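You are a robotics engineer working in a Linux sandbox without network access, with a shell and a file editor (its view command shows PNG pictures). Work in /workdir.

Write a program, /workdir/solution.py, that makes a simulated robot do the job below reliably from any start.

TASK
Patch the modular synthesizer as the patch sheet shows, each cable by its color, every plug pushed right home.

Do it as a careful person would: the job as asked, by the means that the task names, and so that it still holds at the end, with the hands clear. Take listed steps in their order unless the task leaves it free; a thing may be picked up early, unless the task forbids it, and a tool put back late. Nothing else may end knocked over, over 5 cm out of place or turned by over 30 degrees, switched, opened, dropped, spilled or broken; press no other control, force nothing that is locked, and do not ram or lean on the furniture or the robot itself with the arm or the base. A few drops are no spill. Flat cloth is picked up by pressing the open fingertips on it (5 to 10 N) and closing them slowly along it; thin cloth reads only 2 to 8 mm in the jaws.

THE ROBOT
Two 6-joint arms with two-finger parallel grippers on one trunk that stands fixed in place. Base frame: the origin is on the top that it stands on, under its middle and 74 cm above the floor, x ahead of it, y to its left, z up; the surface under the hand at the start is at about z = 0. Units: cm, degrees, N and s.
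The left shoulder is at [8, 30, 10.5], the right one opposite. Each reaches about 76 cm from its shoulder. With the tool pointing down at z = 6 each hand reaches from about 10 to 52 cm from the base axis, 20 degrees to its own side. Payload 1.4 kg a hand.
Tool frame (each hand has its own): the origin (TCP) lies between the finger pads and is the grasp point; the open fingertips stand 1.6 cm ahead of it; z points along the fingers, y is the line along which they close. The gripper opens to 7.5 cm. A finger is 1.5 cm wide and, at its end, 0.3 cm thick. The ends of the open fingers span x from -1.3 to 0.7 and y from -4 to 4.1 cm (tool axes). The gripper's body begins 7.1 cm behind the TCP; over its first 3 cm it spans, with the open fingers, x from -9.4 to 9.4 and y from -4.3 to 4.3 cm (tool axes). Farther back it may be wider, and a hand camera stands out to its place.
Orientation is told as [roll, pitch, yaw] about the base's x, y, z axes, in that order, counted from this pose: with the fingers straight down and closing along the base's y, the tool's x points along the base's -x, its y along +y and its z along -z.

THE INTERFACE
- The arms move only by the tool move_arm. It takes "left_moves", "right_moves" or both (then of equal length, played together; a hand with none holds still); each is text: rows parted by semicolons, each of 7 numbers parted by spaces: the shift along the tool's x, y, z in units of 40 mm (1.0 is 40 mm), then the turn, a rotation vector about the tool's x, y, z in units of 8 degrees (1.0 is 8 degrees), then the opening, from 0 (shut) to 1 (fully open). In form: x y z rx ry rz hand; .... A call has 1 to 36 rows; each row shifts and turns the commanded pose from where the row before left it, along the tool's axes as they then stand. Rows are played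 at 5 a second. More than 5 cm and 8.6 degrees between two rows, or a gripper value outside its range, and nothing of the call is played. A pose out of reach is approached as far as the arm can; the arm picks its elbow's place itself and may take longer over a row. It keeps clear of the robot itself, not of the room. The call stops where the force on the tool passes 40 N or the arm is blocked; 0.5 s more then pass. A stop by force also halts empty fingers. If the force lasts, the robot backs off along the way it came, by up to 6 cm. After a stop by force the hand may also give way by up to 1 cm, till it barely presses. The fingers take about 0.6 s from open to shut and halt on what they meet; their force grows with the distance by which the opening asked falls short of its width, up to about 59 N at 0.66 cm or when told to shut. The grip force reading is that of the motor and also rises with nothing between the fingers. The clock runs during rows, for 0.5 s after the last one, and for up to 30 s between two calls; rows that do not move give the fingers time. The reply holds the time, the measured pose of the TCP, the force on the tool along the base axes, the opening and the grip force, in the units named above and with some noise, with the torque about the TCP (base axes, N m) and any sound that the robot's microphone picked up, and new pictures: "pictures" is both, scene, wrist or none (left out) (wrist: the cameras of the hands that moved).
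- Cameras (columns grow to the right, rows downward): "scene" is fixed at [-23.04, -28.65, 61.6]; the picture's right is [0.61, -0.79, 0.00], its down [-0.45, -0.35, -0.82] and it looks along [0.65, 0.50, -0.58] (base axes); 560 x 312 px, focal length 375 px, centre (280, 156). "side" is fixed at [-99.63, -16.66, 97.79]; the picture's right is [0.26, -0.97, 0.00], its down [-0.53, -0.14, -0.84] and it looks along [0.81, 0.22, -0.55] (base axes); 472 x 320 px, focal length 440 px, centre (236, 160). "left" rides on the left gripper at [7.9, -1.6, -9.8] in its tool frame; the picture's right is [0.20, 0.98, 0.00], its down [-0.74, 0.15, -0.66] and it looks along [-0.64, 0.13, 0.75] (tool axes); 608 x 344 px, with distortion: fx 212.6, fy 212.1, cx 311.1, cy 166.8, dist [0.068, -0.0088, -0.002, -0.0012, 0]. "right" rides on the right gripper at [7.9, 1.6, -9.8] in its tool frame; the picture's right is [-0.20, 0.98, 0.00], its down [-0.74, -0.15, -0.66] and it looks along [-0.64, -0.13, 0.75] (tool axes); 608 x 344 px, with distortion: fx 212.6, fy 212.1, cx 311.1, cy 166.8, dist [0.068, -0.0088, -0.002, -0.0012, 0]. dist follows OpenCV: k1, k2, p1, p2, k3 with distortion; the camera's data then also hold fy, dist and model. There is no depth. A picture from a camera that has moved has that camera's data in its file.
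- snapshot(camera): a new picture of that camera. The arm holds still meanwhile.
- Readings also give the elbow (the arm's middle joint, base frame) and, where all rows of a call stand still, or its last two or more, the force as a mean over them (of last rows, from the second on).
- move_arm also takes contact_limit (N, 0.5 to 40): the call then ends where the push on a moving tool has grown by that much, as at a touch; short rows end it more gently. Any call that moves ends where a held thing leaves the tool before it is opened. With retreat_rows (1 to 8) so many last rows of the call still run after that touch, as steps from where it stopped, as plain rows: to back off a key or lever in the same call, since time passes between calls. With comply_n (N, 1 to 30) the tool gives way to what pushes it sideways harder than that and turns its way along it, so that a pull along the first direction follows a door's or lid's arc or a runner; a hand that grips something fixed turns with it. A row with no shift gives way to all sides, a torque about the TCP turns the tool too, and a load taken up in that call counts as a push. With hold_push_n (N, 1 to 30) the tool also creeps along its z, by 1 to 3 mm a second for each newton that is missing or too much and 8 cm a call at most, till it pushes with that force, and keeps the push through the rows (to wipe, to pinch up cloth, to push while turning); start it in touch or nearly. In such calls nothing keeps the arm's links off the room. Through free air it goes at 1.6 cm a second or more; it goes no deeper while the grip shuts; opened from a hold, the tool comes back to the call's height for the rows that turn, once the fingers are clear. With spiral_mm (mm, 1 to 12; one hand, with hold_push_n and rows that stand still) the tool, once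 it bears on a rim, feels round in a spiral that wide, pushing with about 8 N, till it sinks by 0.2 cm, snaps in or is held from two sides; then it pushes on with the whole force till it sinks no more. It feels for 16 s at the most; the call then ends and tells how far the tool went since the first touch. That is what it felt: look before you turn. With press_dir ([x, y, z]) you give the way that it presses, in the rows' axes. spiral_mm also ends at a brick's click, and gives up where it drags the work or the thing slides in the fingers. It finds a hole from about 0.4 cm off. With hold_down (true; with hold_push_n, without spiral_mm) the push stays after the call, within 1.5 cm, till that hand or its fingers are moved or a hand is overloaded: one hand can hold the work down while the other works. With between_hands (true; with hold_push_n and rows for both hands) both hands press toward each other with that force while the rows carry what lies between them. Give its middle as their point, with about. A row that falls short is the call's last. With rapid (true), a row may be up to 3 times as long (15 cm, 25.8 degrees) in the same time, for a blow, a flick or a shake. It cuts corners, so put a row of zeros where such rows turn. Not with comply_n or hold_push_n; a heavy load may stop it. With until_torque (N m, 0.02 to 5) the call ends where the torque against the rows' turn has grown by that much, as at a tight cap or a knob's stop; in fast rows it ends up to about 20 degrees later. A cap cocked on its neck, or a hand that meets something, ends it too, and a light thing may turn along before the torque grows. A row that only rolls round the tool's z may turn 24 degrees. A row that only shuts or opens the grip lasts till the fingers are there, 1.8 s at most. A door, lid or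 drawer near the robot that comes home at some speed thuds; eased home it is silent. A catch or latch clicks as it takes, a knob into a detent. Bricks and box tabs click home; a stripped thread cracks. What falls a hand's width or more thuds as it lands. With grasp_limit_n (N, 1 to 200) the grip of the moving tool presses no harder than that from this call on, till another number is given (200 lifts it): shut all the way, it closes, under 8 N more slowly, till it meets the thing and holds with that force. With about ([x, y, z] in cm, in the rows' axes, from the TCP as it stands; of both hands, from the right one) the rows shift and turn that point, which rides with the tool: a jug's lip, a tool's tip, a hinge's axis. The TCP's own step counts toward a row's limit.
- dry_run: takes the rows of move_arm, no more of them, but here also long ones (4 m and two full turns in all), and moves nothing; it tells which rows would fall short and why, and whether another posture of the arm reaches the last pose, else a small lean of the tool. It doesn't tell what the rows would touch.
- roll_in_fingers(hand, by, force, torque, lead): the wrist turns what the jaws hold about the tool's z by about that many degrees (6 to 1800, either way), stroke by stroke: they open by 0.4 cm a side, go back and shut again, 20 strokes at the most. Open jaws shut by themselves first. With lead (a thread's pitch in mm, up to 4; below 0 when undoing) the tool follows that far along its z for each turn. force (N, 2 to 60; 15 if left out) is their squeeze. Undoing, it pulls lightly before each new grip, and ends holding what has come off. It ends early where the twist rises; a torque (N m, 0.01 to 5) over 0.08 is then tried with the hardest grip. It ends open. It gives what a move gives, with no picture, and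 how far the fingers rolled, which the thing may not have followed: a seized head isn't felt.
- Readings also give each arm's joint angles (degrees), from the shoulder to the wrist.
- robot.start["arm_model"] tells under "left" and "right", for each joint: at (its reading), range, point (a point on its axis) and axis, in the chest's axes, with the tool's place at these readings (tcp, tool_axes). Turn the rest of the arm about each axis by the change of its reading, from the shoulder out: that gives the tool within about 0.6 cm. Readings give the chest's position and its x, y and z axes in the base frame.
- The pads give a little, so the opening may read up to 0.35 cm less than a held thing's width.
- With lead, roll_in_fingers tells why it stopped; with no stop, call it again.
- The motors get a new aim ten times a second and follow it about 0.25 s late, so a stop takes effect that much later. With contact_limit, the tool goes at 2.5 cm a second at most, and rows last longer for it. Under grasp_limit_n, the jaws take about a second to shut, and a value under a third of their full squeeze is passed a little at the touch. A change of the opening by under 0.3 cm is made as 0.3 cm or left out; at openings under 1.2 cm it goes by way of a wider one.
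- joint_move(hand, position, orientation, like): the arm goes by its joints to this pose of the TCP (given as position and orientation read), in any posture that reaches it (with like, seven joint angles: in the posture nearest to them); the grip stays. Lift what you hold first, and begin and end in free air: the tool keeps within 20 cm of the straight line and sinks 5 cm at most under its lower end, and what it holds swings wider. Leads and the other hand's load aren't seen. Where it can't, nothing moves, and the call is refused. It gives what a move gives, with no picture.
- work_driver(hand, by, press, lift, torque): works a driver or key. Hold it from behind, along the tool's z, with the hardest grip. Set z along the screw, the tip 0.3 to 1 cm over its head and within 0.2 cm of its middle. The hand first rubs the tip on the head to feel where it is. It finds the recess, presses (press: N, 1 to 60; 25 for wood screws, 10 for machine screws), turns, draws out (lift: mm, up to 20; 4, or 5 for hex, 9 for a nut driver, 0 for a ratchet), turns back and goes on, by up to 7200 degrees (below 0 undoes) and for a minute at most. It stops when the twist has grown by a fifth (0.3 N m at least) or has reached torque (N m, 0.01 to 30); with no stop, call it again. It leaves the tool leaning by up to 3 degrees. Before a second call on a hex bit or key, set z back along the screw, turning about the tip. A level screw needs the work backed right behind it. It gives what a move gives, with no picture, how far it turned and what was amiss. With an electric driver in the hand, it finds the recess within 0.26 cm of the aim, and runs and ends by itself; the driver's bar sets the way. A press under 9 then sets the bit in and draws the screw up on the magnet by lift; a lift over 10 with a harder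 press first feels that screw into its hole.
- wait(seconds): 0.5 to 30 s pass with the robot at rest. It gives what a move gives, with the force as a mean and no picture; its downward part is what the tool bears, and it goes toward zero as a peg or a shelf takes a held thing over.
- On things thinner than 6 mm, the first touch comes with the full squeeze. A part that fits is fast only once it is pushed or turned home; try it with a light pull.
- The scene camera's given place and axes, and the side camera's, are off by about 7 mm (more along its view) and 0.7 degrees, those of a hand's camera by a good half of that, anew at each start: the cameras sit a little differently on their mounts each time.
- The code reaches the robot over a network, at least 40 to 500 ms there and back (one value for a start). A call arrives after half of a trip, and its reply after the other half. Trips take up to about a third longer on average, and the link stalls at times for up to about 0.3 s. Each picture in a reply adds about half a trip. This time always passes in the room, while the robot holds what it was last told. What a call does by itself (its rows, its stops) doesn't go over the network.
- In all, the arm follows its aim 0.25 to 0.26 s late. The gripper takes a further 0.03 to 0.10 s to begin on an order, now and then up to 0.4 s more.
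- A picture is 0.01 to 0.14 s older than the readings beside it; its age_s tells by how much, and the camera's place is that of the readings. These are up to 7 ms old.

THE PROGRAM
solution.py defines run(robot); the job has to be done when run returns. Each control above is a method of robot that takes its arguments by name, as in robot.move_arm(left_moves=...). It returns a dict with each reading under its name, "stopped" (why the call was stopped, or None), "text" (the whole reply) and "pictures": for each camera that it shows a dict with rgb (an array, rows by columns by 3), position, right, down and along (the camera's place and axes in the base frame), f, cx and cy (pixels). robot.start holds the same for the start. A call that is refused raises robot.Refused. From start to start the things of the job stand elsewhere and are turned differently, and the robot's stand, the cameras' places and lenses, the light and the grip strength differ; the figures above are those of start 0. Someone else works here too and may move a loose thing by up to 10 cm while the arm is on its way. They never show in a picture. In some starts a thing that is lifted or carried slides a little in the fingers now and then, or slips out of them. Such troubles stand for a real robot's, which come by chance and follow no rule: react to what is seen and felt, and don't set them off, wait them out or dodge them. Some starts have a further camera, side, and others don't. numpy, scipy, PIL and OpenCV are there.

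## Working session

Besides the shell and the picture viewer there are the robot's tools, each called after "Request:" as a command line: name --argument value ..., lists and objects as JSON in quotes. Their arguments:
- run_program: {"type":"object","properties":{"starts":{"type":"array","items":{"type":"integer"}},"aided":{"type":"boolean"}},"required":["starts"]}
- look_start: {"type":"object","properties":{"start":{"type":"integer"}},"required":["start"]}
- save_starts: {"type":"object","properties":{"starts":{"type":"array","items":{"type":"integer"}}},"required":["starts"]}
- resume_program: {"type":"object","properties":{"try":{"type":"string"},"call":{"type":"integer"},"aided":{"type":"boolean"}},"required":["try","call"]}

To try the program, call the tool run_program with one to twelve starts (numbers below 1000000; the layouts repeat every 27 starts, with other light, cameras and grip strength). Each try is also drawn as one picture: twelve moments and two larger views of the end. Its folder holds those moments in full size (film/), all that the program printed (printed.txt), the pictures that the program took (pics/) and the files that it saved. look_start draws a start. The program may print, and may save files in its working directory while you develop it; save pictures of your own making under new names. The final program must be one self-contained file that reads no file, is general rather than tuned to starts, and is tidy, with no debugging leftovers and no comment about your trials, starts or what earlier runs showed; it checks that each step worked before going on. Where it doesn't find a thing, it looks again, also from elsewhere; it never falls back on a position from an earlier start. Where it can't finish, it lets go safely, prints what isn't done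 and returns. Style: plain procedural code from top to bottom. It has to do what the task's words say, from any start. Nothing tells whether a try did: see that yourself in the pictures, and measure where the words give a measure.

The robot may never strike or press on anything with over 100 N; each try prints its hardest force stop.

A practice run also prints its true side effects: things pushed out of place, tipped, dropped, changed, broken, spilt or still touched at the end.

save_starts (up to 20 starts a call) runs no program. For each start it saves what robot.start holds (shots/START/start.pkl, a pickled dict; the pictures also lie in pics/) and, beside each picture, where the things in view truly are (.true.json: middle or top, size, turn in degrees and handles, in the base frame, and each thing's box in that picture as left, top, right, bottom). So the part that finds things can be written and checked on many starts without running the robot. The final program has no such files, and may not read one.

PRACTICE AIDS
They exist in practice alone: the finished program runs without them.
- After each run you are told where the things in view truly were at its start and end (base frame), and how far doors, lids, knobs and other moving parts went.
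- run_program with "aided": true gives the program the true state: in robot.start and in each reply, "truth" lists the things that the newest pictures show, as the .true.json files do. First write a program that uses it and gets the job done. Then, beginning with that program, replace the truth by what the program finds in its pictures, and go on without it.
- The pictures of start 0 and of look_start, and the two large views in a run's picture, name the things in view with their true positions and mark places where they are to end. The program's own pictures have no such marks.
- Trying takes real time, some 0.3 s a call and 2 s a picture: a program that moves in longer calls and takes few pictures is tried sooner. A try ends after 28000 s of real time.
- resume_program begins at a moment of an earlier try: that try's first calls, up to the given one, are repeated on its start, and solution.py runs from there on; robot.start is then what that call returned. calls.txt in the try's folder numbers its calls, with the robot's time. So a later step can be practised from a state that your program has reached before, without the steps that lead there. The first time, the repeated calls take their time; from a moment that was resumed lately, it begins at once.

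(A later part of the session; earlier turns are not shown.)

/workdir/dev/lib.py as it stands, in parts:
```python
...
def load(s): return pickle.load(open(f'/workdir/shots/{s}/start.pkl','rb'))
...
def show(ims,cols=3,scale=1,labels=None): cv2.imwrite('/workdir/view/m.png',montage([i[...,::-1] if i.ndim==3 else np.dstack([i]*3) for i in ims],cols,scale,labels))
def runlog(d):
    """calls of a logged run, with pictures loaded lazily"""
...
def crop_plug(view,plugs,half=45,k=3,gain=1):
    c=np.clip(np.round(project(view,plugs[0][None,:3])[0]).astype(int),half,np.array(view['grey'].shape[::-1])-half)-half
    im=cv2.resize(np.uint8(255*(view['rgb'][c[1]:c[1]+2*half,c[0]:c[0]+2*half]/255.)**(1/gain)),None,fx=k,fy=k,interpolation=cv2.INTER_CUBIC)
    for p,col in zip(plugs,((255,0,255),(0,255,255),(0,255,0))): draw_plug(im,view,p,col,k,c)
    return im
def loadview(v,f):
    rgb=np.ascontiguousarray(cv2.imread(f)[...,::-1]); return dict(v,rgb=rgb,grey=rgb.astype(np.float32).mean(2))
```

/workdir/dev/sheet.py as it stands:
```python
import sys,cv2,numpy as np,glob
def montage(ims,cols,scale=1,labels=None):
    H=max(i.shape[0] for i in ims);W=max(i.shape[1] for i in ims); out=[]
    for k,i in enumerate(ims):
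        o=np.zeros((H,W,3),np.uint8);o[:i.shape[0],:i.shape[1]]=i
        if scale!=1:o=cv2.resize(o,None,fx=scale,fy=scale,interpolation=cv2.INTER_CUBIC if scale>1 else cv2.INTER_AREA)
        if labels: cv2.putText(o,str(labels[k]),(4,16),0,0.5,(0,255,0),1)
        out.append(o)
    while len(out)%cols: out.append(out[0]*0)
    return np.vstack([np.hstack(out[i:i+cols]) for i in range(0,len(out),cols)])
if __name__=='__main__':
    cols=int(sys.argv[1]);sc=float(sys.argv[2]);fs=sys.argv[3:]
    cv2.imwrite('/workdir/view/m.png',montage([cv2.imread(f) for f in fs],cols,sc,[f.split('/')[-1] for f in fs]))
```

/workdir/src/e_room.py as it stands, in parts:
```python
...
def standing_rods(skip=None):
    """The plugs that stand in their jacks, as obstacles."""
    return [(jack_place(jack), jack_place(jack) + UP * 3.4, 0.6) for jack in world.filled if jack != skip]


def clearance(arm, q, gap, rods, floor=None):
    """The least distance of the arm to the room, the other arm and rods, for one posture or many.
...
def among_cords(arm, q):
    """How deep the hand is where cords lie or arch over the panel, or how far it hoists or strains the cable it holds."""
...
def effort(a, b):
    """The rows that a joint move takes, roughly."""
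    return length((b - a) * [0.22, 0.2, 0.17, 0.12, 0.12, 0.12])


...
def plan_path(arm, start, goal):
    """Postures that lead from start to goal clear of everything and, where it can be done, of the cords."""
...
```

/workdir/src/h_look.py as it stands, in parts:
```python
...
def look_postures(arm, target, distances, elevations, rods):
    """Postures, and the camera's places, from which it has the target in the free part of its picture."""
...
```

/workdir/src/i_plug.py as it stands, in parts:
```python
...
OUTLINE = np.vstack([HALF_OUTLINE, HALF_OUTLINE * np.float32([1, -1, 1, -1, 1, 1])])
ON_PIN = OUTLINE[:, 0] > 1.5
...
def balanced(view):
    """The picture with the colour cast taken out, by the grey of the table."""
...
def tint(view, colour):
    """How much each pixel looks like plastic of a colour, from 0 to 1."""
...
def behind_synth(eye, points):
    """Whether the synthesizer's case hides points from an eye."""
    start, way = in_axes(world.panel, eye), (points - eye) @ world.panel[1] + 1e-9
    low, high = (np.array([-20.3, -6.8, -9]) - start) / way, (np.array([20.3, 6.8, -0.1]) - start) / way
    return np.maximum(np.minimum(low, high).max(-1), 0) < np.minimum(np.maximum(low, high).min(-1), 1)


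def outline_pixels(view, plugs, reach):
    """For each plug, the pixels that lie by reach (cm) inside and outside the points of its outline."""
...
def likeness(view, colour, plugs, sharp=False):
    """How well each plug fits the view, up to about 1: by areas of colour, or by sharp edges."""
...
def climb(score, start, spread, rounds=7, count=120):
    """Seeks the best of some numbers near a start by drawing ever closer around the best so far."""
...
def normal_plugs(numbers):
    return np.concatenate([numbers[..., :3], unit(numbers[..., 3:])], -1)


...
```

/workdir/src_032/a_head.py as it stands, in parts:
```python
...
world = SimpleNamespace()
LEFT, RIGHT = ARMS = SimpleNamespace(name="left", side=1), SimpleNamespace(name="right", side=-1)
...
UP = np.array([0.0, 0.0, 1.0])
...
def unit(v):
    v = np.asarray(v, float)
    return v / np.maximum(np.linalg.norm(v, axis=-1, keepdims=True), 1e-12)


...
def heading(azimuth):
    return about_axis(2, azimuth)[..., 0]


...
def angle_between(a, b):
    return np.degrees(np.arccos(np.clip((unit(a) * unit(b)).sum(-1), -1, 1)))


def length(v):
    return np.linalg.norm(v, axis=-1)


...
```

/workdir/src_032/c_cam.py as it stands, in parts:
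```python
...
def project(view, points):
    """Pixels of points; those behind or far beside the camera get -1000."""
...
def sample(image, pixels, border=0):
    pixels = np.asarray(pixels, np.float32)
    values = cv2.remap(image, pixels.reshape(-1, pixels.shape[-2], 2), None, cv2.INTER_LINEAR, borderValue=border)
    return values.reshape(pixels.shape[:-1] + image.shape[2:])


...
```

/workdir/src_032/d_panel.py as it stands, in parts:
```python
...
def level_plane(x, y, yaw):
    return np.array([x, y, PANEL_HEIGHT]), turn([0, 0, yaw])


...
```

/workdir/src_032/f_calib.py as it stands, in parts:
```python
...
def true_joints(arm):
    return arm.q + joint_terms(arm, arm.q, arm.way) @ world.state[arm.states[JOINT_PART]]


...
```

```bash
cd /workdir && grep -hE '##|heard|STOP|watched|post_watch|set_down|plug_in' runs/034_start4/notes.txt | sed -E 's/set_down.*rel (\[[^]]*\]).*/sd \1/; s/ +/ /g; s/(## \w+) .*=>/\1/; s/err \[[^]]*\]//' | cut -c1-130 | sed -n '4,66p'
cat > dev/wv.py <<'E'
"""watch views: wv.py RUNDIR... -> montage; also provides watches(run)"""
exec(open('/workdir/dev/lib.py').read())
def watches(name):
    L=runlog(name); last={}; out=[]; world.balance={}; world.dice=np.random.default_rng(0)
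    for e in L:
        if e[0]=='call':
            for n,p in e[3].get('pictures',{}).items(): last[n]=p
        if e[0]=='keep' and e[1]=='watched':
            k=dict(e[2]); v=loadview(k['view'],last[k['view']['name']]['file']); v['free']=np.unpackbits(k['own'])[:v['grey'].size].reshape(v['grey'].shape); k['view']=v; k['run']=name; out.append(k)
    return out
def setw(k):
    world.panel=world.room=level_plane(*k['state'][:3]); world.balance=dict(k['balance']); world.filled=k['filled']
if __name__=='__main__':
    ims=[];lab=[]
    for r in sys.argv[2:]:
        for k in watches(r)[::int(sys.argv[1])]:
            setw(k); v=k['view']; w=dict(v,rgb=v['rgb'].copy())
            ims.append(crop_plug(w,[k['fit']],32,4)); lab.append(f"{k['n']} {k['score']:.2f}")
    show(ims[:18],6,1,lab[:18])
E
cd dev && python3 wv.py 3 034_start13 034_start4
```

```text
[29 t96] post_watch [left [out 0] -11.52] -> None 34.820006179631235 91.98521196735857
[29 t96] watched 0.29 marks1 moved [-0.1 0.03 0.25] lean 0->5.5  truetilt 4 4
[29 t96] plug_in [yellow [out 0]] RAISED the plug sits awkwardly in the fingers
[36 t112] >> plug_in [yellow [out 0]]
[48 t149] post_watch [left [out 0] -11.52] -> None 35.608208883406284 92.69663279735185
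[48 t149] watched 0.32 marks1 moved [ 0.02 -0.01 -0.04] lean 1->2.2  truetilt 3 3
[50 t151] watched 0.23 marks1 moved [-0.01 0.22 0. ] lean 0->0.6  truetilt 2 2
[52 t155] sd [-0.29 1.29 -0.18]
[53 t155] watched 0.26 marks1 moved [ 0.1 -0.3 0. ] lean 3->0.7  truetilt 3 3
[55 t158] watched 0.28 marks1 moved [-0.04 -0. 0. ] lean 1->1.0  truetilt 3 3
[60 t171] sd [ 0.1 0.17 -0.4 ]
[62 t177] ## bear z6.8 al-3 sd-1 ht53 slant55/55 w1.12 F12 g14
[64 t182] ## bear z6.8 al-4 sd-2 ht25 slant29/55 w1.12 F1 g15
[65 t182] watched 0.24 marks1 moved [ 0.26 0.03 -0.26] lean 0->5.3  truetilt 5 4
[66 t184] ## bear z6.8 al-3 sd-2 ht25 slant29/30 w1.12 F4 g14
[67 t184] watched 0.23 marks1 moved [ 0.26 0.03 -0.15] lean 0->5.6  truetilt 4 3
[68 t187] ## bear z6.8 al-3 sd-2 ht26 slant29/31 w1.12 F4 g14
[69 t187] watched 0.22 marks1 moved [ 0.21 0.02 -0.2 ] lean 0->4.4  truetilt 4 3
[70 t189] ## bear z6.8 al-3 sd-1 ht27 slant29/30 w1.12 F2 g14
[73 t196] ## bear z6.7 al-2 sd-1 ht26 slant28/30 w1.1 F11 g28
[74 t201] ## bear z6.5 al-3 sd-1 ht25 slant28/30 w1.1 F18 g28
[75 t201] heard snap
[77 t206] ## push_in z6.2 al-2 sd-1 ht26 slant27/0 w2.6 F1 g0
[78 t209] plug_in [yellow [out 0]] -> None
[78 t209] >> plug_in [yellow [in 2]]
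[91 t248] ## bear z1.0 al-103 sd26 ht34 slant73/109 w1.12 F6 g13
[93 t251] ## turn_in_fingers z4.3 al-102 sd21 ht32 slant73/68 w1.08 F0 g60
[95 t261] post_watch [left [in 2] -19.52] -> None 35.381267284078596 67.56138938946071
[95 t261] watched 0.20 marks1 moved [-0.31 0.05 0.03] lean 1->5.4  truetilt 6 5
[97 t264] watched 0.23 marks1 moved [ 0.12 -0.08 0. ] lean -0->2.4  truetilt 2 2
[99 t268] sd [-0.05 0.7 -0.01]
[100 t268] watched 0.22 marks1 moved [-0.12 0.02 0. ] lean 5->1.7  truetilt 3 2
[102 t270] watched 0.24 marks1 moved [ 0.02 -0.08 0. ] lean -1->0.6  truetilt 3 2
[107 t284] sd [ 0. 0.17 -0.42]
[109 t285] STOP stopped in row 21 (left hand): the arm was blocked; the commanded pose is now the measured one []
[109 t291] ## bear z7.2 al-2 sd-2 ht71 slant73/73 w1.12 F-1 g15 RAISED the arm was stopped
[109 t291] plug_in [yellow [in 2]] RAISED the arm was stopped
[116 t301] >> plug_in [yellow [in 2]]
[122 t320] ## regrip z6.8 al-0 sd-1 ht29 slant29/0 w1.06 F0 g60
[124 t326] ## bear z6.6 al-0 sd-1 ht29 slant29/0 w1.08 F13 g31
[125 t326] heard snap
[125 t331] ## bear z6.2 al-0 sd-2 ht28 slant28/0 w1.08 F18 g32
[127 t333] ## push_in z6.2 al-0 sd-1 ht29 slant29/0 w2.58 F0 g0
[128 t336] plug_in [yellow [in 2]] -> None
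[128 t336] >> plug_in [red [out 2]]
[141 t373] ## bear z1.0 al-107 sd5 ht33 slant74/130 w1.12 F6 g12
[143 t377] ## turn_in_fingers z4.0 al-106 sd6 ht33 slant73/68 w1.06 F-1 g60
[146 t389] post_watch [left [out 2] -19.52] -> None 35.50484139643042 101.78084777742984
[146 t389] watched 0.49 marks1 moved [-0.12 0. -0.05] lean 1->7.6  truetilt 7 7
[148 t392] watched 0.44 marks1 moved [-0.03 -0.07 0. ] lean 0->-0.9  truetilt 1 1
[150 t397] sd [ 0.07 0.66 -0.06]
[151 t397] watched 0.45 marks1 moved [-0.01 0.21 0. ] lean 1->1.2  truetilt 2 2
[153 t399] watched 0.47 marks1 moved [-0.04 0.09 0. ] lean -0->0.4  truetilt 1 1
[158 t412] sd [ 0.04 0.24 -0.44]
[160 t414] STOP stopped in row 21 (left hand): the arm was blocked; the commanded pose is now the measured one []
[160 t419] ## bear z7.1 al-3 sd-0 ht73 slant76/74 w1.12 F-1 g15 RAISED the arm was stopped
[160 t419] plug_in [red [out 2]] RAISED the arm was stopped
[166 t427] >> plug_in [red [out 2]]
[173 t448] ## regrip z6.6 al-1 sd-1 ht29 slant31/0 w1.04 F2 g60
[175 t449] heard snap
[175 t454] ## bear z6.2 al-1 sd-1 ht29 slant30/0 w1.08 F12 g31
[177 t457] ## push_in z6.2 al-1 sd-1 ht29 slant30/0 w2.58 F0 g0
[178 t459] plug_in [red [out 2]] -> None
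```

View /workdir/view/m.png

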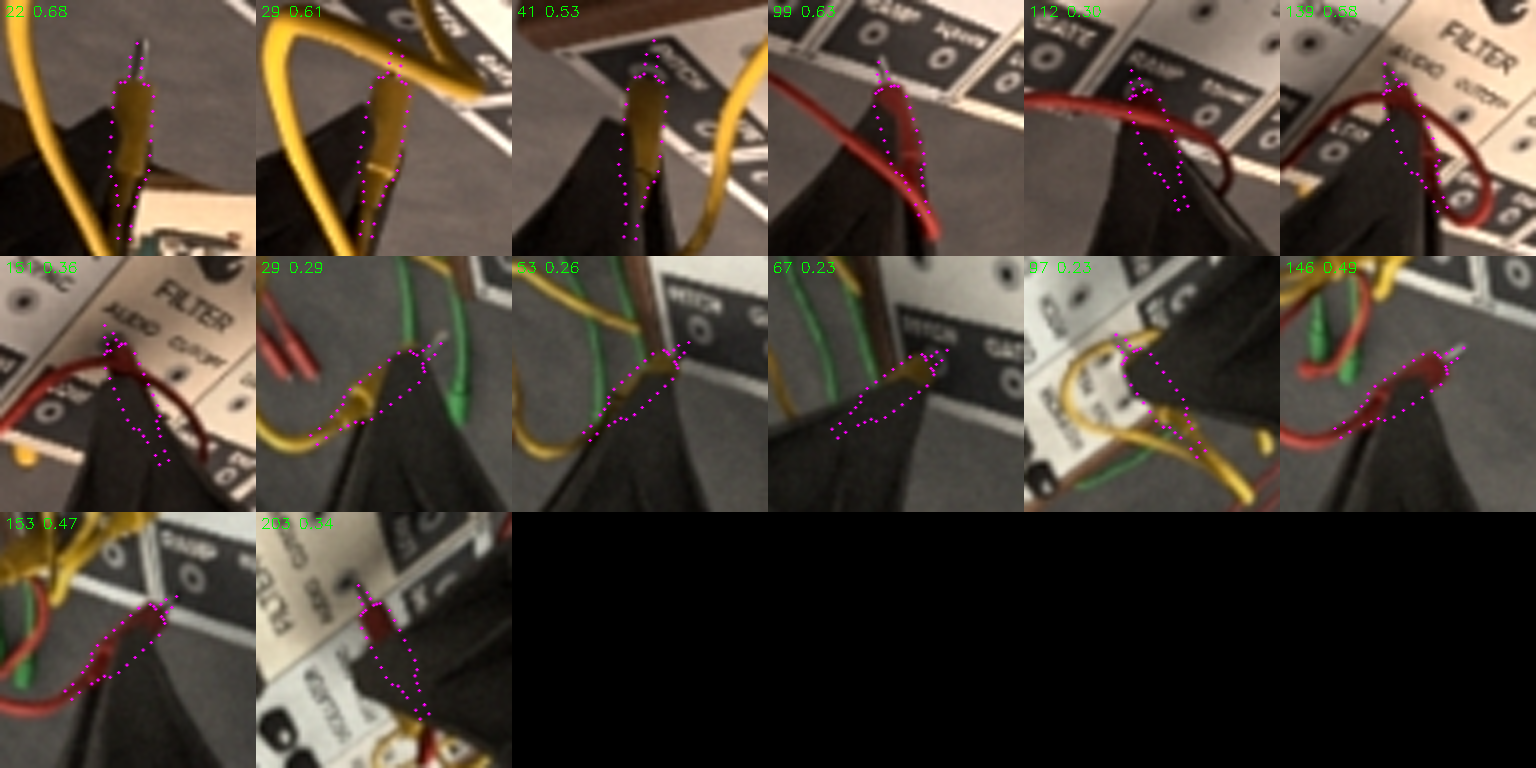

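```bash
cd /workdir/dev && cat > t31.py <<'E'
__name__='x'; exec(open('wv.py').read())
W=[k for r in ('034_start13','034_start4') for k in watches(r)]
ims=[]
for k in W[::4][:12]:
    setw(k); v=k['view']; c=np.clip(np.round(project(v,k['fit'][None,:3])[0]).astype(int),28,np.array(v['grey'].shape[::-1])-28)-28
    im=cv2.resize(np.uint8(255*(v['rgb'][c[1]:c[1]+56,c[0]:c[0]+56]/255.)**0.6),None,fx=4,fy=4,interpolation=cv2.INTER_CUBIC)
    m=cv2.resize(v['free'][c[1]:c[1]+56,c[0]:c[0]+56],None,fx=4,fy=4,interpolation=cv2.INTER_NEAREST)
    cs,_=cv2.findContours(1-m,cv2.RETR_LIST,cv2.CHAIN_APPROX_NONE); cv2.drawContours(im,cs,-1,(0,255,255),1); ims.append(im)
show(ims,6,1)
E
python3 t31.py
```

```text
(no output)
```

View /workdir/view/m.png

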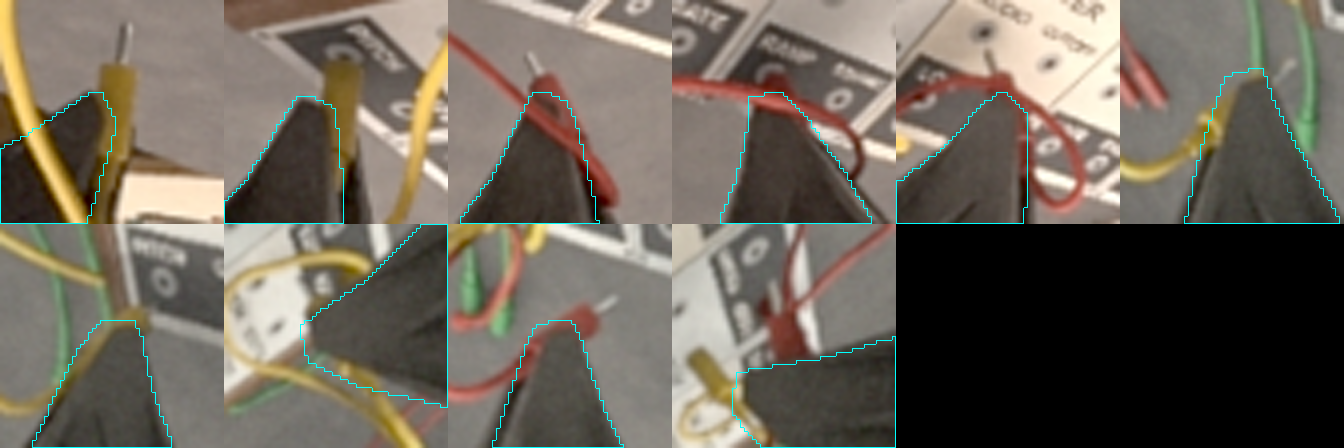

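```bash
cd /workdir/dev && cat > t32.py <<'E'
__name__='x'; exec(open('wv.py').read())
W=[k for k in watches('034_start13')]
ims=[]
for k in [W[i] for i in (0,1,8,9)]:
    setw(k); v=k['view']; up=np.r_[k['fit'][:3],-UP]
    ims.append(crop_plug(v,[k['fit'],up],26,7,1.5)); print(k['n'],k['truth'],k['plug'][3:],k['fit'][3:],v['p']-k['fit'][:3])
show(ims,4,1)
E
python3 t32.py
```

```text
22 ([32.0, -9.4, 11.8], -49.0, 1) [-0.01 -0.   -1.  ] [-0.09 -0.08 -0.99] [-1.33 25.92  5.49]
24 ([31.2, -8.8, 8.9], -50.0, 6) [-0.   -0.01 -1.  ] [ 0.03  0.02 -1.  ] [-0.5  25.09  8.36]
97 ([37.1, -14.9, 11.6], -60.0, 7) [-0.02 -0.01 -1.  ] [-0.19 -0.1  -0.98] [-1.98 27.69 15.2 ]
99 ([36.9, -14.3, 9.2], -60.0, 6) [ 0.  0. -1.] [ 0.04  0.02 -1.  ] [-1.69 27.16 17.51]
```

View /workdir/view/m.png

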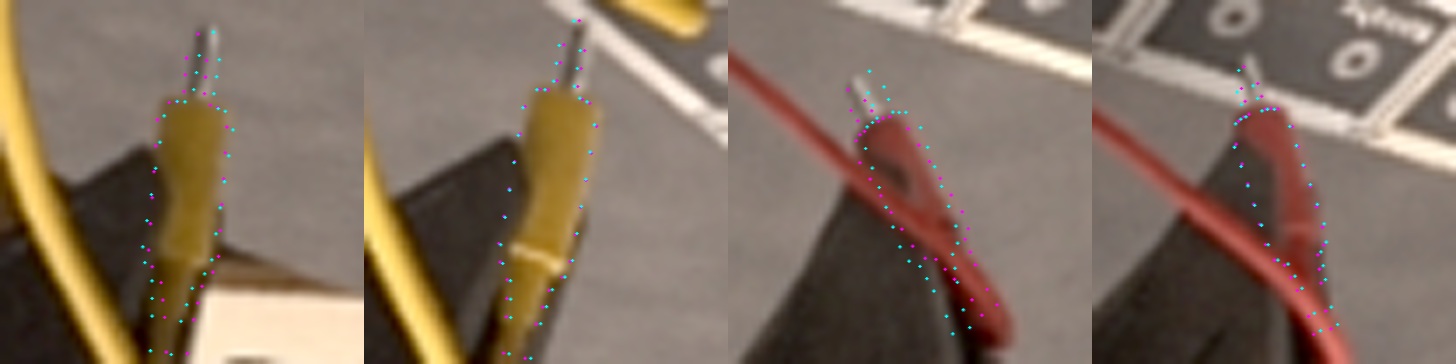

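```bash
cd /workdir/dev && cat > t33.py <<'E'
__name__='x'; exec(open('wv.py').read())
W=[k for r in sys.argv[1:] for k in watches(r) if k['truth']]
CH={'red':(1,-.5,-.5),'yellow':(.5,.5,-1),'green':(-.6,1,-.4),'blue':(-.8,-.2,1)}
def chroma(view,colour):
    if ('c',colour) not in view:
        view['c',colour]=np.maximum(balanced(view)@np.float32(CH[colour]),0) if colour!='white' else balanced(view).min(2)
    return view['c',colour]
def mk(mode,pinw=0.8,mix=0.5):
    def lk(view,colour,plugs):
        pixel = float(length(plugs[:, :3].mean(0) - view["p"])) / view["lens"][0]
        inside, outside = outline_pixels(view, plugs, 0.9 * pixel)
        seen = sample(view["free"], inside) * sample(view["free"], outside)
        own = sample(tint(view, colour), inside)
        step = length(sample(balanced(view), inside) - sample(balanced(view), outside)); g=2*step/(step+50)
        if mode==0: ev=g*np.where(ON_PIN,pinw,0.3+0.7*own)
        if mode==1: ev=g*np.where(ON_PIN,pinw,own)
        if mode>=2:
            a,b=sample(chroma(view,colour),inside),sample(chroma(view,colour),outside); d=(a-b)
            ev=np.where(ON_PIN,pinw*g,(2*d/(np.abs(d)+25) if mode==2 else 1.6*d/(np.maximum(a,b)+12))*own)
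        s=(seen*ev)@OUTLINE[:,5]/OUTLINE[~ON_PIN,5].sum()
        return mix*s+(1-mix)*likeness(view,colour,plugs)
    return lk
for name,lk in dict(old=mk(0),own=mk(1),ch=mk(2),ch_=mk(2,.8,.8),chn=mk(3),chn_=mk(3,.8,.8),chn1=mk(3,.8,1),chnp=mk(3,.3,.8)).items():
    E=[];P=[]
    for k in W:
        if k['truth'][0][2]<7.3: continue
        setw(k); plug,ch=k['plug'],np.array(k['changes']); ch[-1]*=0.16/length(ch[-1])
        best,top=climb(lambda sh: lk(k['view'],k['colour'],normal_plugs(plug+sh@ch))-0.005*(sh**2).sum(-1),np.zeros(len(ch)),np.ones(len(ch)),count=160)
        f=normal_plugs(plug+best@ch); E.append(angle_between(f[3:],-UP)-k['truth'][2]); P.append((k['run'],(f[:3]-k['truth'][0])@unit(ch[0][:3])))
    E=np.array(E); print(name,f'rms {np.sqrt((E**2).mean()):.2f} max {np.abs(E).max():.1f}',np.round(E).astype(int))
E
python3 t33.py 034_start13 034_start4
```

```text
old rms 2.59 max 7.3 [ 6 -3 -4 -3  0  4 -3 -4 -3  1  1  1  1  0  0  3 -1 -1  0  1 -1 -2  0  0 -1 -1 -7 -2  0 -1]
own rms 5.50 max 24.7 [ 6 -3 -4 -4  1  4 -3 -4 -4 25  1  1  0  0  0 -1 -2 -1 -1  8 -1 -2  1  0 -1 -1 -8 -4 -2 -2]
ch rms 3.00 max 7.6 [ 2 -3 -2 -4  1  7 -3 -3 -4  2  0  1  1  2 -1  6  3 -2  0  2 -3  2  0  0 -1  0 -8 -3 -4 -2]
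ch_ rms 3.45 max 9.2 [ 2 -3 -3 -3 -1  6 -3 -3 -3  9  0  1  0  1 -1  7  7  0 -4  3 -2 -2  0  0  0 -1 -6 -3 -3  0]
chn rms 4.49 max 17.8 [  4  -4  -2  -4   1   4  -3  -4  -4  11   1   1   1   1   0   4   3  -1   0   2  -3  -2   0   0  -1  -1 -18  -3  -2  -2]
chn_ rms 3.52 max 14.3 [  3  -4  -2  -4   1   6  -3  -4  -3   0   0   1   0   1   0   4   2   0  -3   3  -2  -2   0   0  -1  -1 -14  -3  -1   0]
chn1 rms 2.52 max 6.9 [ 2 -4 -2 -4  0  6 -3 -4 -3  1  1  1  0  1  0 -1 -1  0 -4  3 -1 -2 -1  0  0 -1 -7 -3  0 -1]
chnp rms 5.48 max 24.5 [  2  -4  -2  -4   0   5  -3  -4  -4  11   0   1   0  -1   0   5  -3  -1  -4   3  -3  -2   1   0  -1   0 -25  -3   1   0]
```

```bash
cd /workdir && cat > dev/t34.py <<'E'
exec(open('/workdir/dev/lib.py').read())
rows=[]
for d in sorted(glob.glob('/workdir/runs/03[124]_*')):
    L=pickle.load(open(d+'/log.pkl','rb')); n=0; last=None; pend=None
    for e in L:
        if e[0]=='call': n+=1; last=e
        if e[0]=='keep' and e[1]=='see' and e[2]['held'] is not None:
            k=e[2]; p,R=k['pose']
            if pend is not None and k['arm']==pend[0] and n-pend[1]<8: rows.append((k['arm']=='left',*pend[2],np.degrees(k['held'][4]),k['held'][1]))
            pend=None
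            if p[2]<2.2 and 'truth' in last[3]:
                T=[t for t in last[3]['truth'] if 'plug' in t['name'] and length(np.array(t['centre'])-p)<2.5 and abs(t['tilt']-90)<2]
                if len(T)==1: w=heading(T[0]['yaw']-90)@R; pend=(k['arm'],n,(int(d.split('start')[1]),np.degrees(w[1])*np.sign(w[[0,2]]@k['held'][[3,5]]),k['width']))
A=np.array(rows)
for left in (1,0):
    for s in np.unique(A[:,1]):
        B=A[(A[:,0]==left)&(A[:,1]==s)]
        if len(B): print('left' if left else 'right',int(s),'true',np.round(B[:12,2]).astype(int),'est',np.round(B[:12,4]).astype(int),'y %.2f'%B[:,5].mean())
E
python3 dev/t34.py
```

```text
left 2 true [0 2] est [2 2] y -0.01
left 4 true [1 1 0 1 0 2 1 0 0 2 0 2] est [2 1 1 3 2 2 0 0 0 5 1 2] y 0.05
left 8 true [0 1] est [0 3] y 0.04
right 2 true [0 0] est [ 0 -2] y 0.02
right 3 true [ 0  0 -1] est [-2 -1 -1] y 0.06
right 4 true [-1] est [0] y 0.00
right 6 true [-1  0 -1 -1  0  0 -6] est [-3 -1 -3 -3 -1  1 -1] y 0.11
right 8 true [ 0 -1] est [-1  1] y 0.02
right 13 true [-1  0  0  0  4  0  0  0  0  0  1] est [-1 -1 -2 -2 -1 -3 -1 -1  1 -1 -1] y 0.05
```

```bash
cd /workdir
awk -F'[][ ]' '$2>=65 && $2<=78' runs/034_start13/notes.txt | cut -c1-170; python3 - <<'E'
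import pickle
L=pickle.load(open('runs/034_start13/log.pkl','rb'))
C=[e for e in L if e[0]=='call']
for i in (64,71,72,73,75):
    r=C[i][3]; print(i+1,C[i][1],r.get('left_position'),r.get('left_joint angles'),r.get('right_position'),r.get('right_joint angles'))
E
```

```text
[65 t171] post_watch [right [in 2] 51.58] -> None 35.23217567517489 -103.1970326829476
[65 t171]    see left 14 [-0.05 -0.02  0.04] 0.29
[65 t171]    watched 0.56 marks1 moved [-0.22  0.15 -0.08] lean 0->7.4 err [-0.25  0.91  0.2 ] truetilt 6 4
[65 t171] insert [right [in 2]] RAISED the plug sits awkwardly in the fingers
[65 t171] plug_in [yellow [in 2]] RAISED the plug sits awkwardly in the fingers
[67 t173] back_off [left [in 2]] -> None
[72 t185] lay_down [right dict] -> None [  9.  -19.5   0.6] [([32.0, -9.5, 6.2], -54.0, 0), ([16.3, -17.4, 0.9], -75.0, 71)]
[72 t185] back_off [right [in 2]] -> None
[72 t185] >> plug_in [yellow [in 2]]
[73 t190] park [left] -> None
[73 t190] locate [yellow] RAISED found no free way
[73 t190] plug_in [yellow [in 2]] RAISED found no free way
[76 t194] back_off [right [in 2]] -> None
[76 t194] >> plug_in [yellow [in 2]]
[76 t194] locate [yellow] RAISED found no free way
[76 t194] plug_in [yellow [in 2]] RAISED found no free way
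[78 t195] back_off [right [in 2]] -> None
[78 t195] >> plug_in [yellow [in 2]]
[78 t195] locate [yellow] RAISED found no free way
[78 t195] plug_in [yellow [in 2]] RAISED found no free way
65 move_arm [29.99, 4.96, 19.63] [31.6, -16.9, 0.0, 118.8, 27.4, 62.5, 16.1] [38.85, -13.22, 13.21] [14.0, -16.2, 0.0, 142.3, -11.3, 56.6, -12.5]
72 move_arm [30.04, 4.99, 19.68] [31.5, -16.9, 0.0, 118.7, 27.4, 62.5, 16.0] [11.58, -18.87, 6.34] [34.7, 1.9, 0.0, 130.1, 75.4, 75.5, 24.9]
73 move_arm [24.17, 10.9, 73.7] [45.1, -12.2, 0.0, 49.6, 6.5, 88.1, 0.4] [11.57, -18.86, 6.33] [34.8, 1.9, 0.0, 130.1, 75.4, 75.5, 24.9]
74 move_arm [24.17, 10.89, 73.7] [45.2, -12.2, 0.0, 49.6, 6.5, 88.1, 0.4] [11.56, -18.85, 6.33] [34.9, 1.9, 0.0, 130.1, 75.4, 75.4, 24.9]
76 move_arm [24.18, 10.88, 73.68] [45.2, -12.2, 0.0, 49.6, 6.5, 88.1, 0.4] [13.17, -16.78, 10.67] [36.6, 3.1, 0.0, 118.0, 85.7, 74.5, 26.3]
```

```bash
cd /workdir/dev && cat >> lib.py <<'E'
def snap(run,call):
    name,a,w,l,r=pickle.loads(pickle.load(open(f'/workdir/runs/{run}/snaps.pkl','rb'))[call]); vars(world).update(w); vars(LEFT).update(l); vars(RIGHT).update(r); return a
E
python3 - <<'E'
exec(open('lib.py').read())
snap('034_start13',76); arm=RIGHT; spot=world.last_seen['yellow']
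q,pl=look_postures(arm,spot,(24,30,38),(50,70,88),standing_rods()); print(len(q), clearance(arm,true_joints(arm),arm.width,standing_rods()))
cost = 0.3 * effort(q, arm.q) + among_cords(arm, q) + 30 * behind_synth(spot + UP, pl) + 0.4 * length(pl - spot)
for g in q[np.argsort(cost)[:5]]: print(g, plan_path(arm,true_joints(arm),g))
E
```

```text
0 5.55751895904541
```

```bash
cd /workdir && ls runs/034_start13/film | head -20; python3 -c "
import cv2; i=cv2.imread('runs/034_start13/film.png'); print(i.shape)"
```

```text
00_0s.png
01_23s.png
02_44s.png
03_65s.png
04_96s.png
05_116s.png
06_149s.png
07_182s.png
08_225s.png
09_272s.png
10_333s.png
11_378s.png
(1000, 1280, 3)
```

View /workdir/runs/034_start13/film.png

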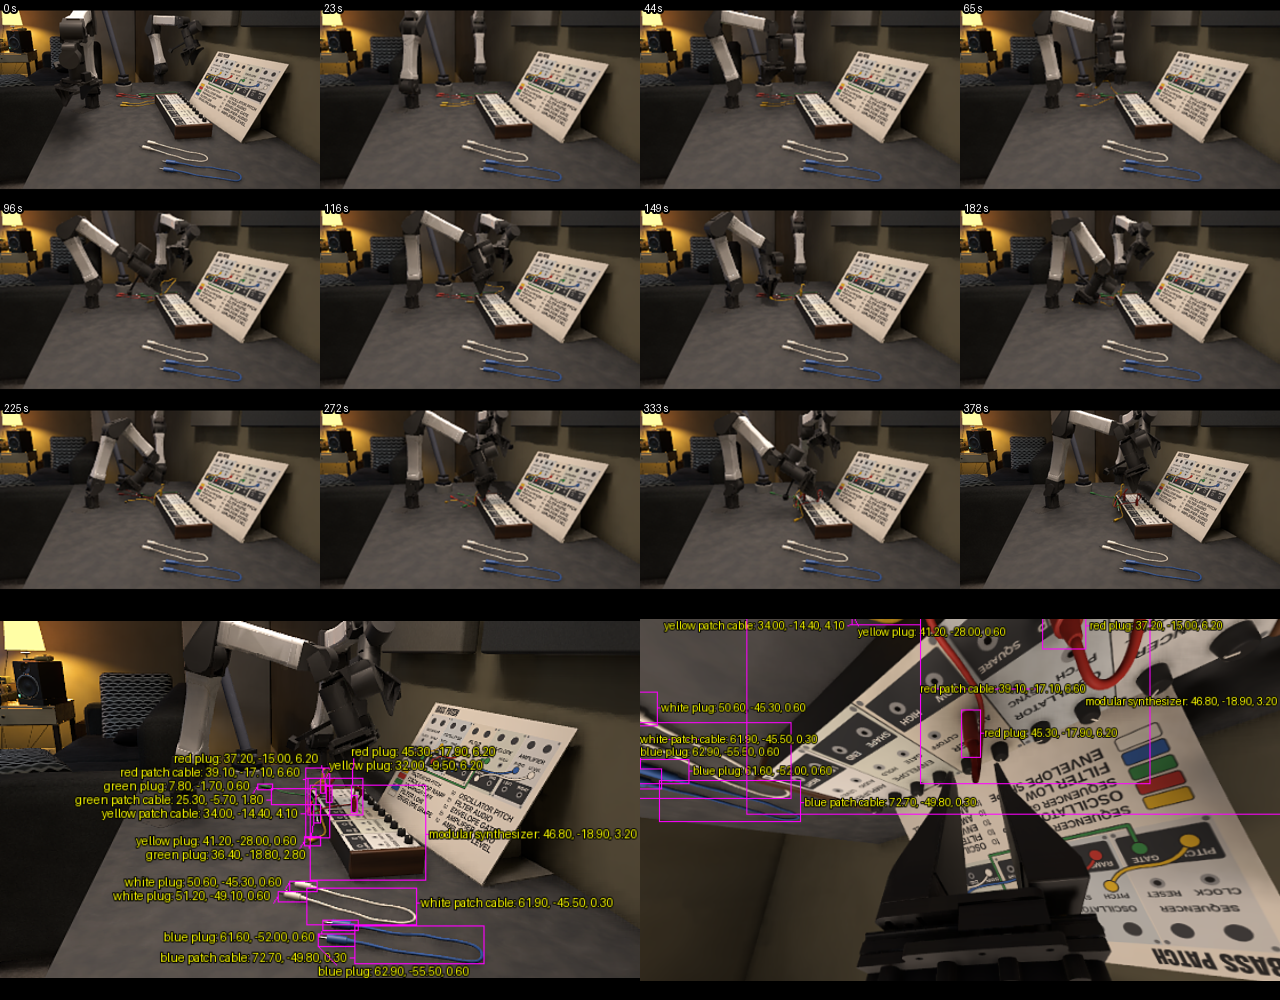

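```bash
cd /workdir && cat > dev/t35.py <<'E'
"""t35 RUN call colour: plug truth along the hand's heading and hand estimate over the calls before"""
exec(open('/workdir/dev/lib.py').read())
for run,call,colour in zip(sys.argv[1::3],sys.argv[2::3],sys.argv[3::3]):
    L=pickle.load(open(f'/workdir/runs/{run}/log.pkl','rb')); n=0; call=int(call); rows=[]; sees={}
    for e in L:
        if e[0]=='call':
            n+=1
            if call-6<=n<=call and 'truth' in e[3]: rows.append((n,e[3],e[2]))
        if e[0]=='keep' and e[1]=='see' and call-6<=n<=call: sees[n]=e[2]
    k=sees[max(sees)]; p,R=k['pose']; a=unit(np.cross(R[:,1],UP)); a*=np.sign(a@R[:,2]); B=np.array([a,np.cross(UP,a),UP]); arm=k['arm']; off=p-np.array(rows[-1][1][arm+'_position'])
    print(run,call)
    for n,r,kw in rows:
        T=[t for t in r['truth'] if t['name']==colour+' plug']; t=min(T,key=lambda t:length(np.array(t['centre'])-p))
        print(' ',n,'tcp',B@(r[arm+'_position']+off-p*[1,1,0]),'plug',B@(t['centre']-p*[1,1,0]),t['yaw'],t['tilt'],'w',r[arm+'_grip_width'],'F',r[arm+'_contact_force'][2])
E
grep -h 'too near' runs/03[24]*/notes.txt | grep take | cut -c1-120; grep -hE 'choose_grasp|refit_plug' runs/034_start4/notes.txt | awk -F'[][ ]' '$2>=179 && $2<=184' | cut -c1-200;  python3 dev/t35.py 034_start4 184 red 032_start4 569 green 031_start2 35 yellow
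```

```text
[569 t1412] take [<left s56 t34 c1.9 [33.75 36.64  0.6   0.45  0.9   0.  ]> green] RAISED the grip is too near an end of
[589 t1465] take [<left s56 t34 c3.9 [36.29 37.19  0.6   0.6   0.8   0.  ]> green] RAISED the grip is too near an end of
[599 t1489] take [<left s56 t34 c3.9 [37.25 36.73  0.6   0.67  0.74  0.  ]> green] RAISED the grip is too near an end of
[184 t477] take [<left s44 t33 c2.3 [52.49 45.02  1.39  0.4   0.89 -0.22]> red] RAISED the grip is too near an end of th
[180 t465] refit_plug [view+ red [52.49 45.02  1.39  0.37  0.91 -0.2 ] [ 0.66  0.4  -0.64]] -> [[52.52 44.95  1.38  0.38  0.9  -0.19] 1.01]
[180 t465] refit_plug [view- red [52.49 45.02  1.39  0.37  0.91 -0.2 ] [ 0.85 -0.2  -0.48]] -> [[52.47 45.03  1.37  0.37  0.91 -0.2 ] 0.99]
[180 t465] choose_grasp [[[52.49 45.02  1.39  0.4   0.89 -0.22]] red dict 0.00] -> <left s44 t33 c2.3 [52.49 45.02  1.39  0.4   0.89 -0.22]>
[181 t471] refit_plug [view- red [52.49 45.02  1.39  0.4   0.89 -0.22] [ 0.13  0.05 -0.99]] -> [[52.7  45.19  1.43  0.4   0.89 -0.22] 0.99]
[182 t473] refit_plug [view- red [52.7  45.19  1.43  0.4   0.89 -0.22] [ 0.14  0.02 -0.99]] -> [[52.66 45.09  1.42  0.4   0.89 -0.22] 0.96]
034_start4 184
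  178 tcp [-25.3    7.31  12.64] plug [0.5  0.31 1.1 ] -13.0 77 w 2.58 F -0.4
  179 tcp [-16.02  13.91  12.97] plug [0.5  0.31 1.1 ] -13.0 77 w 2.58 F -0.1
  180 tcp [1.79 7.14 9.01] plug [0.5  0.31 1.1 ] -13.0 77 w 2.58 F 0.1
  181 tcp [-0.94  0.3   7.06] plug [0.5  0.31 1.1 ] -13.0 77 w 4.48 F -0.8
  182 tcp [-0.21 -0.04  4.35] plug [0.5  0.31 1.1 ] -13.0 77 w 4.48 F -0.6
  183 tcp [-0.    0.02  2.28] plug [0.58 0.51 1.2 ] -16.0 85 w 4.48 F 0.1
  184 tcp [0.   0.   2.32] plug [1.18 0.56 1.2 ] 3.0 84 w 1.06 F -0.6
032_start4 569
  563 tcp [-3.08  2.62 13.19] plug [0.33 1.11 0.7 ] 158.0 87 w 2.94 F -0.6
  564 tcp [-0.38  3.75  6.45] plug [0.33 1.11 0.7 ] 158.0 87 w 2.94 F -0.1
  565 tcp [-1.16  0.48  6.25] plug [0.33 1.11 0.7 ] 158.0 87 w 2.94 F -0.4
  566 tcp [-0.51  0.48  3.81] plug [0.28 0.98 0.6 ] 159.0 88 w 2.94 F 0.0
  567 tcp [-0.14  0.47  1.83] plug [0.94 0.73 0.8 ] 147.0 97 w 2.94 F 1.4
  568 tcp [-0.09  0.46  1.8 ] plug [0.99 0.64 0.8 ] 147.0 96 w 2.94 F 9.9
  569 tcp [0.   0.   1.81] plug [1.33 0.36 0.7 ] 151.0 94 w 1.03 F 7.0
031_start2 35
  29 tcp [-34.27  57.95  31.34] plug [1.98 0.96 0.6 ] -123.0 90 w 2.94 F -0.4
  30 tcp [-34.28  57.95  31.34] plug [1.98 0.96 0.6 ] -123.0 90 w 2.94 F -0.6
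  31 tcp [-0.89  0.46  5.94] plug [1.98 0.96 0.6 ] -123.0 90 w 2.94 F -0.3
  32 tcp [-0.47 -0.2   3.84] plug [1.98 0.96 0.6 ] -123.0 90 w 2.94 F 0.5
  33 tcp [0.   0.3  1.82] plug [1.98 0.96 0.6 ] -123.0 90 w 2.94 F 2.1
  34 tcp [-0.07  0.3   1.77] plug [1.98 0.96 0.6 ] -123.0 90 w 2.94 F 5.5
  35 tcp [0.   0.   1.71] plug [2.03 0.88 0.6 ] -122.0 91 w 1.08 F 5.2
```

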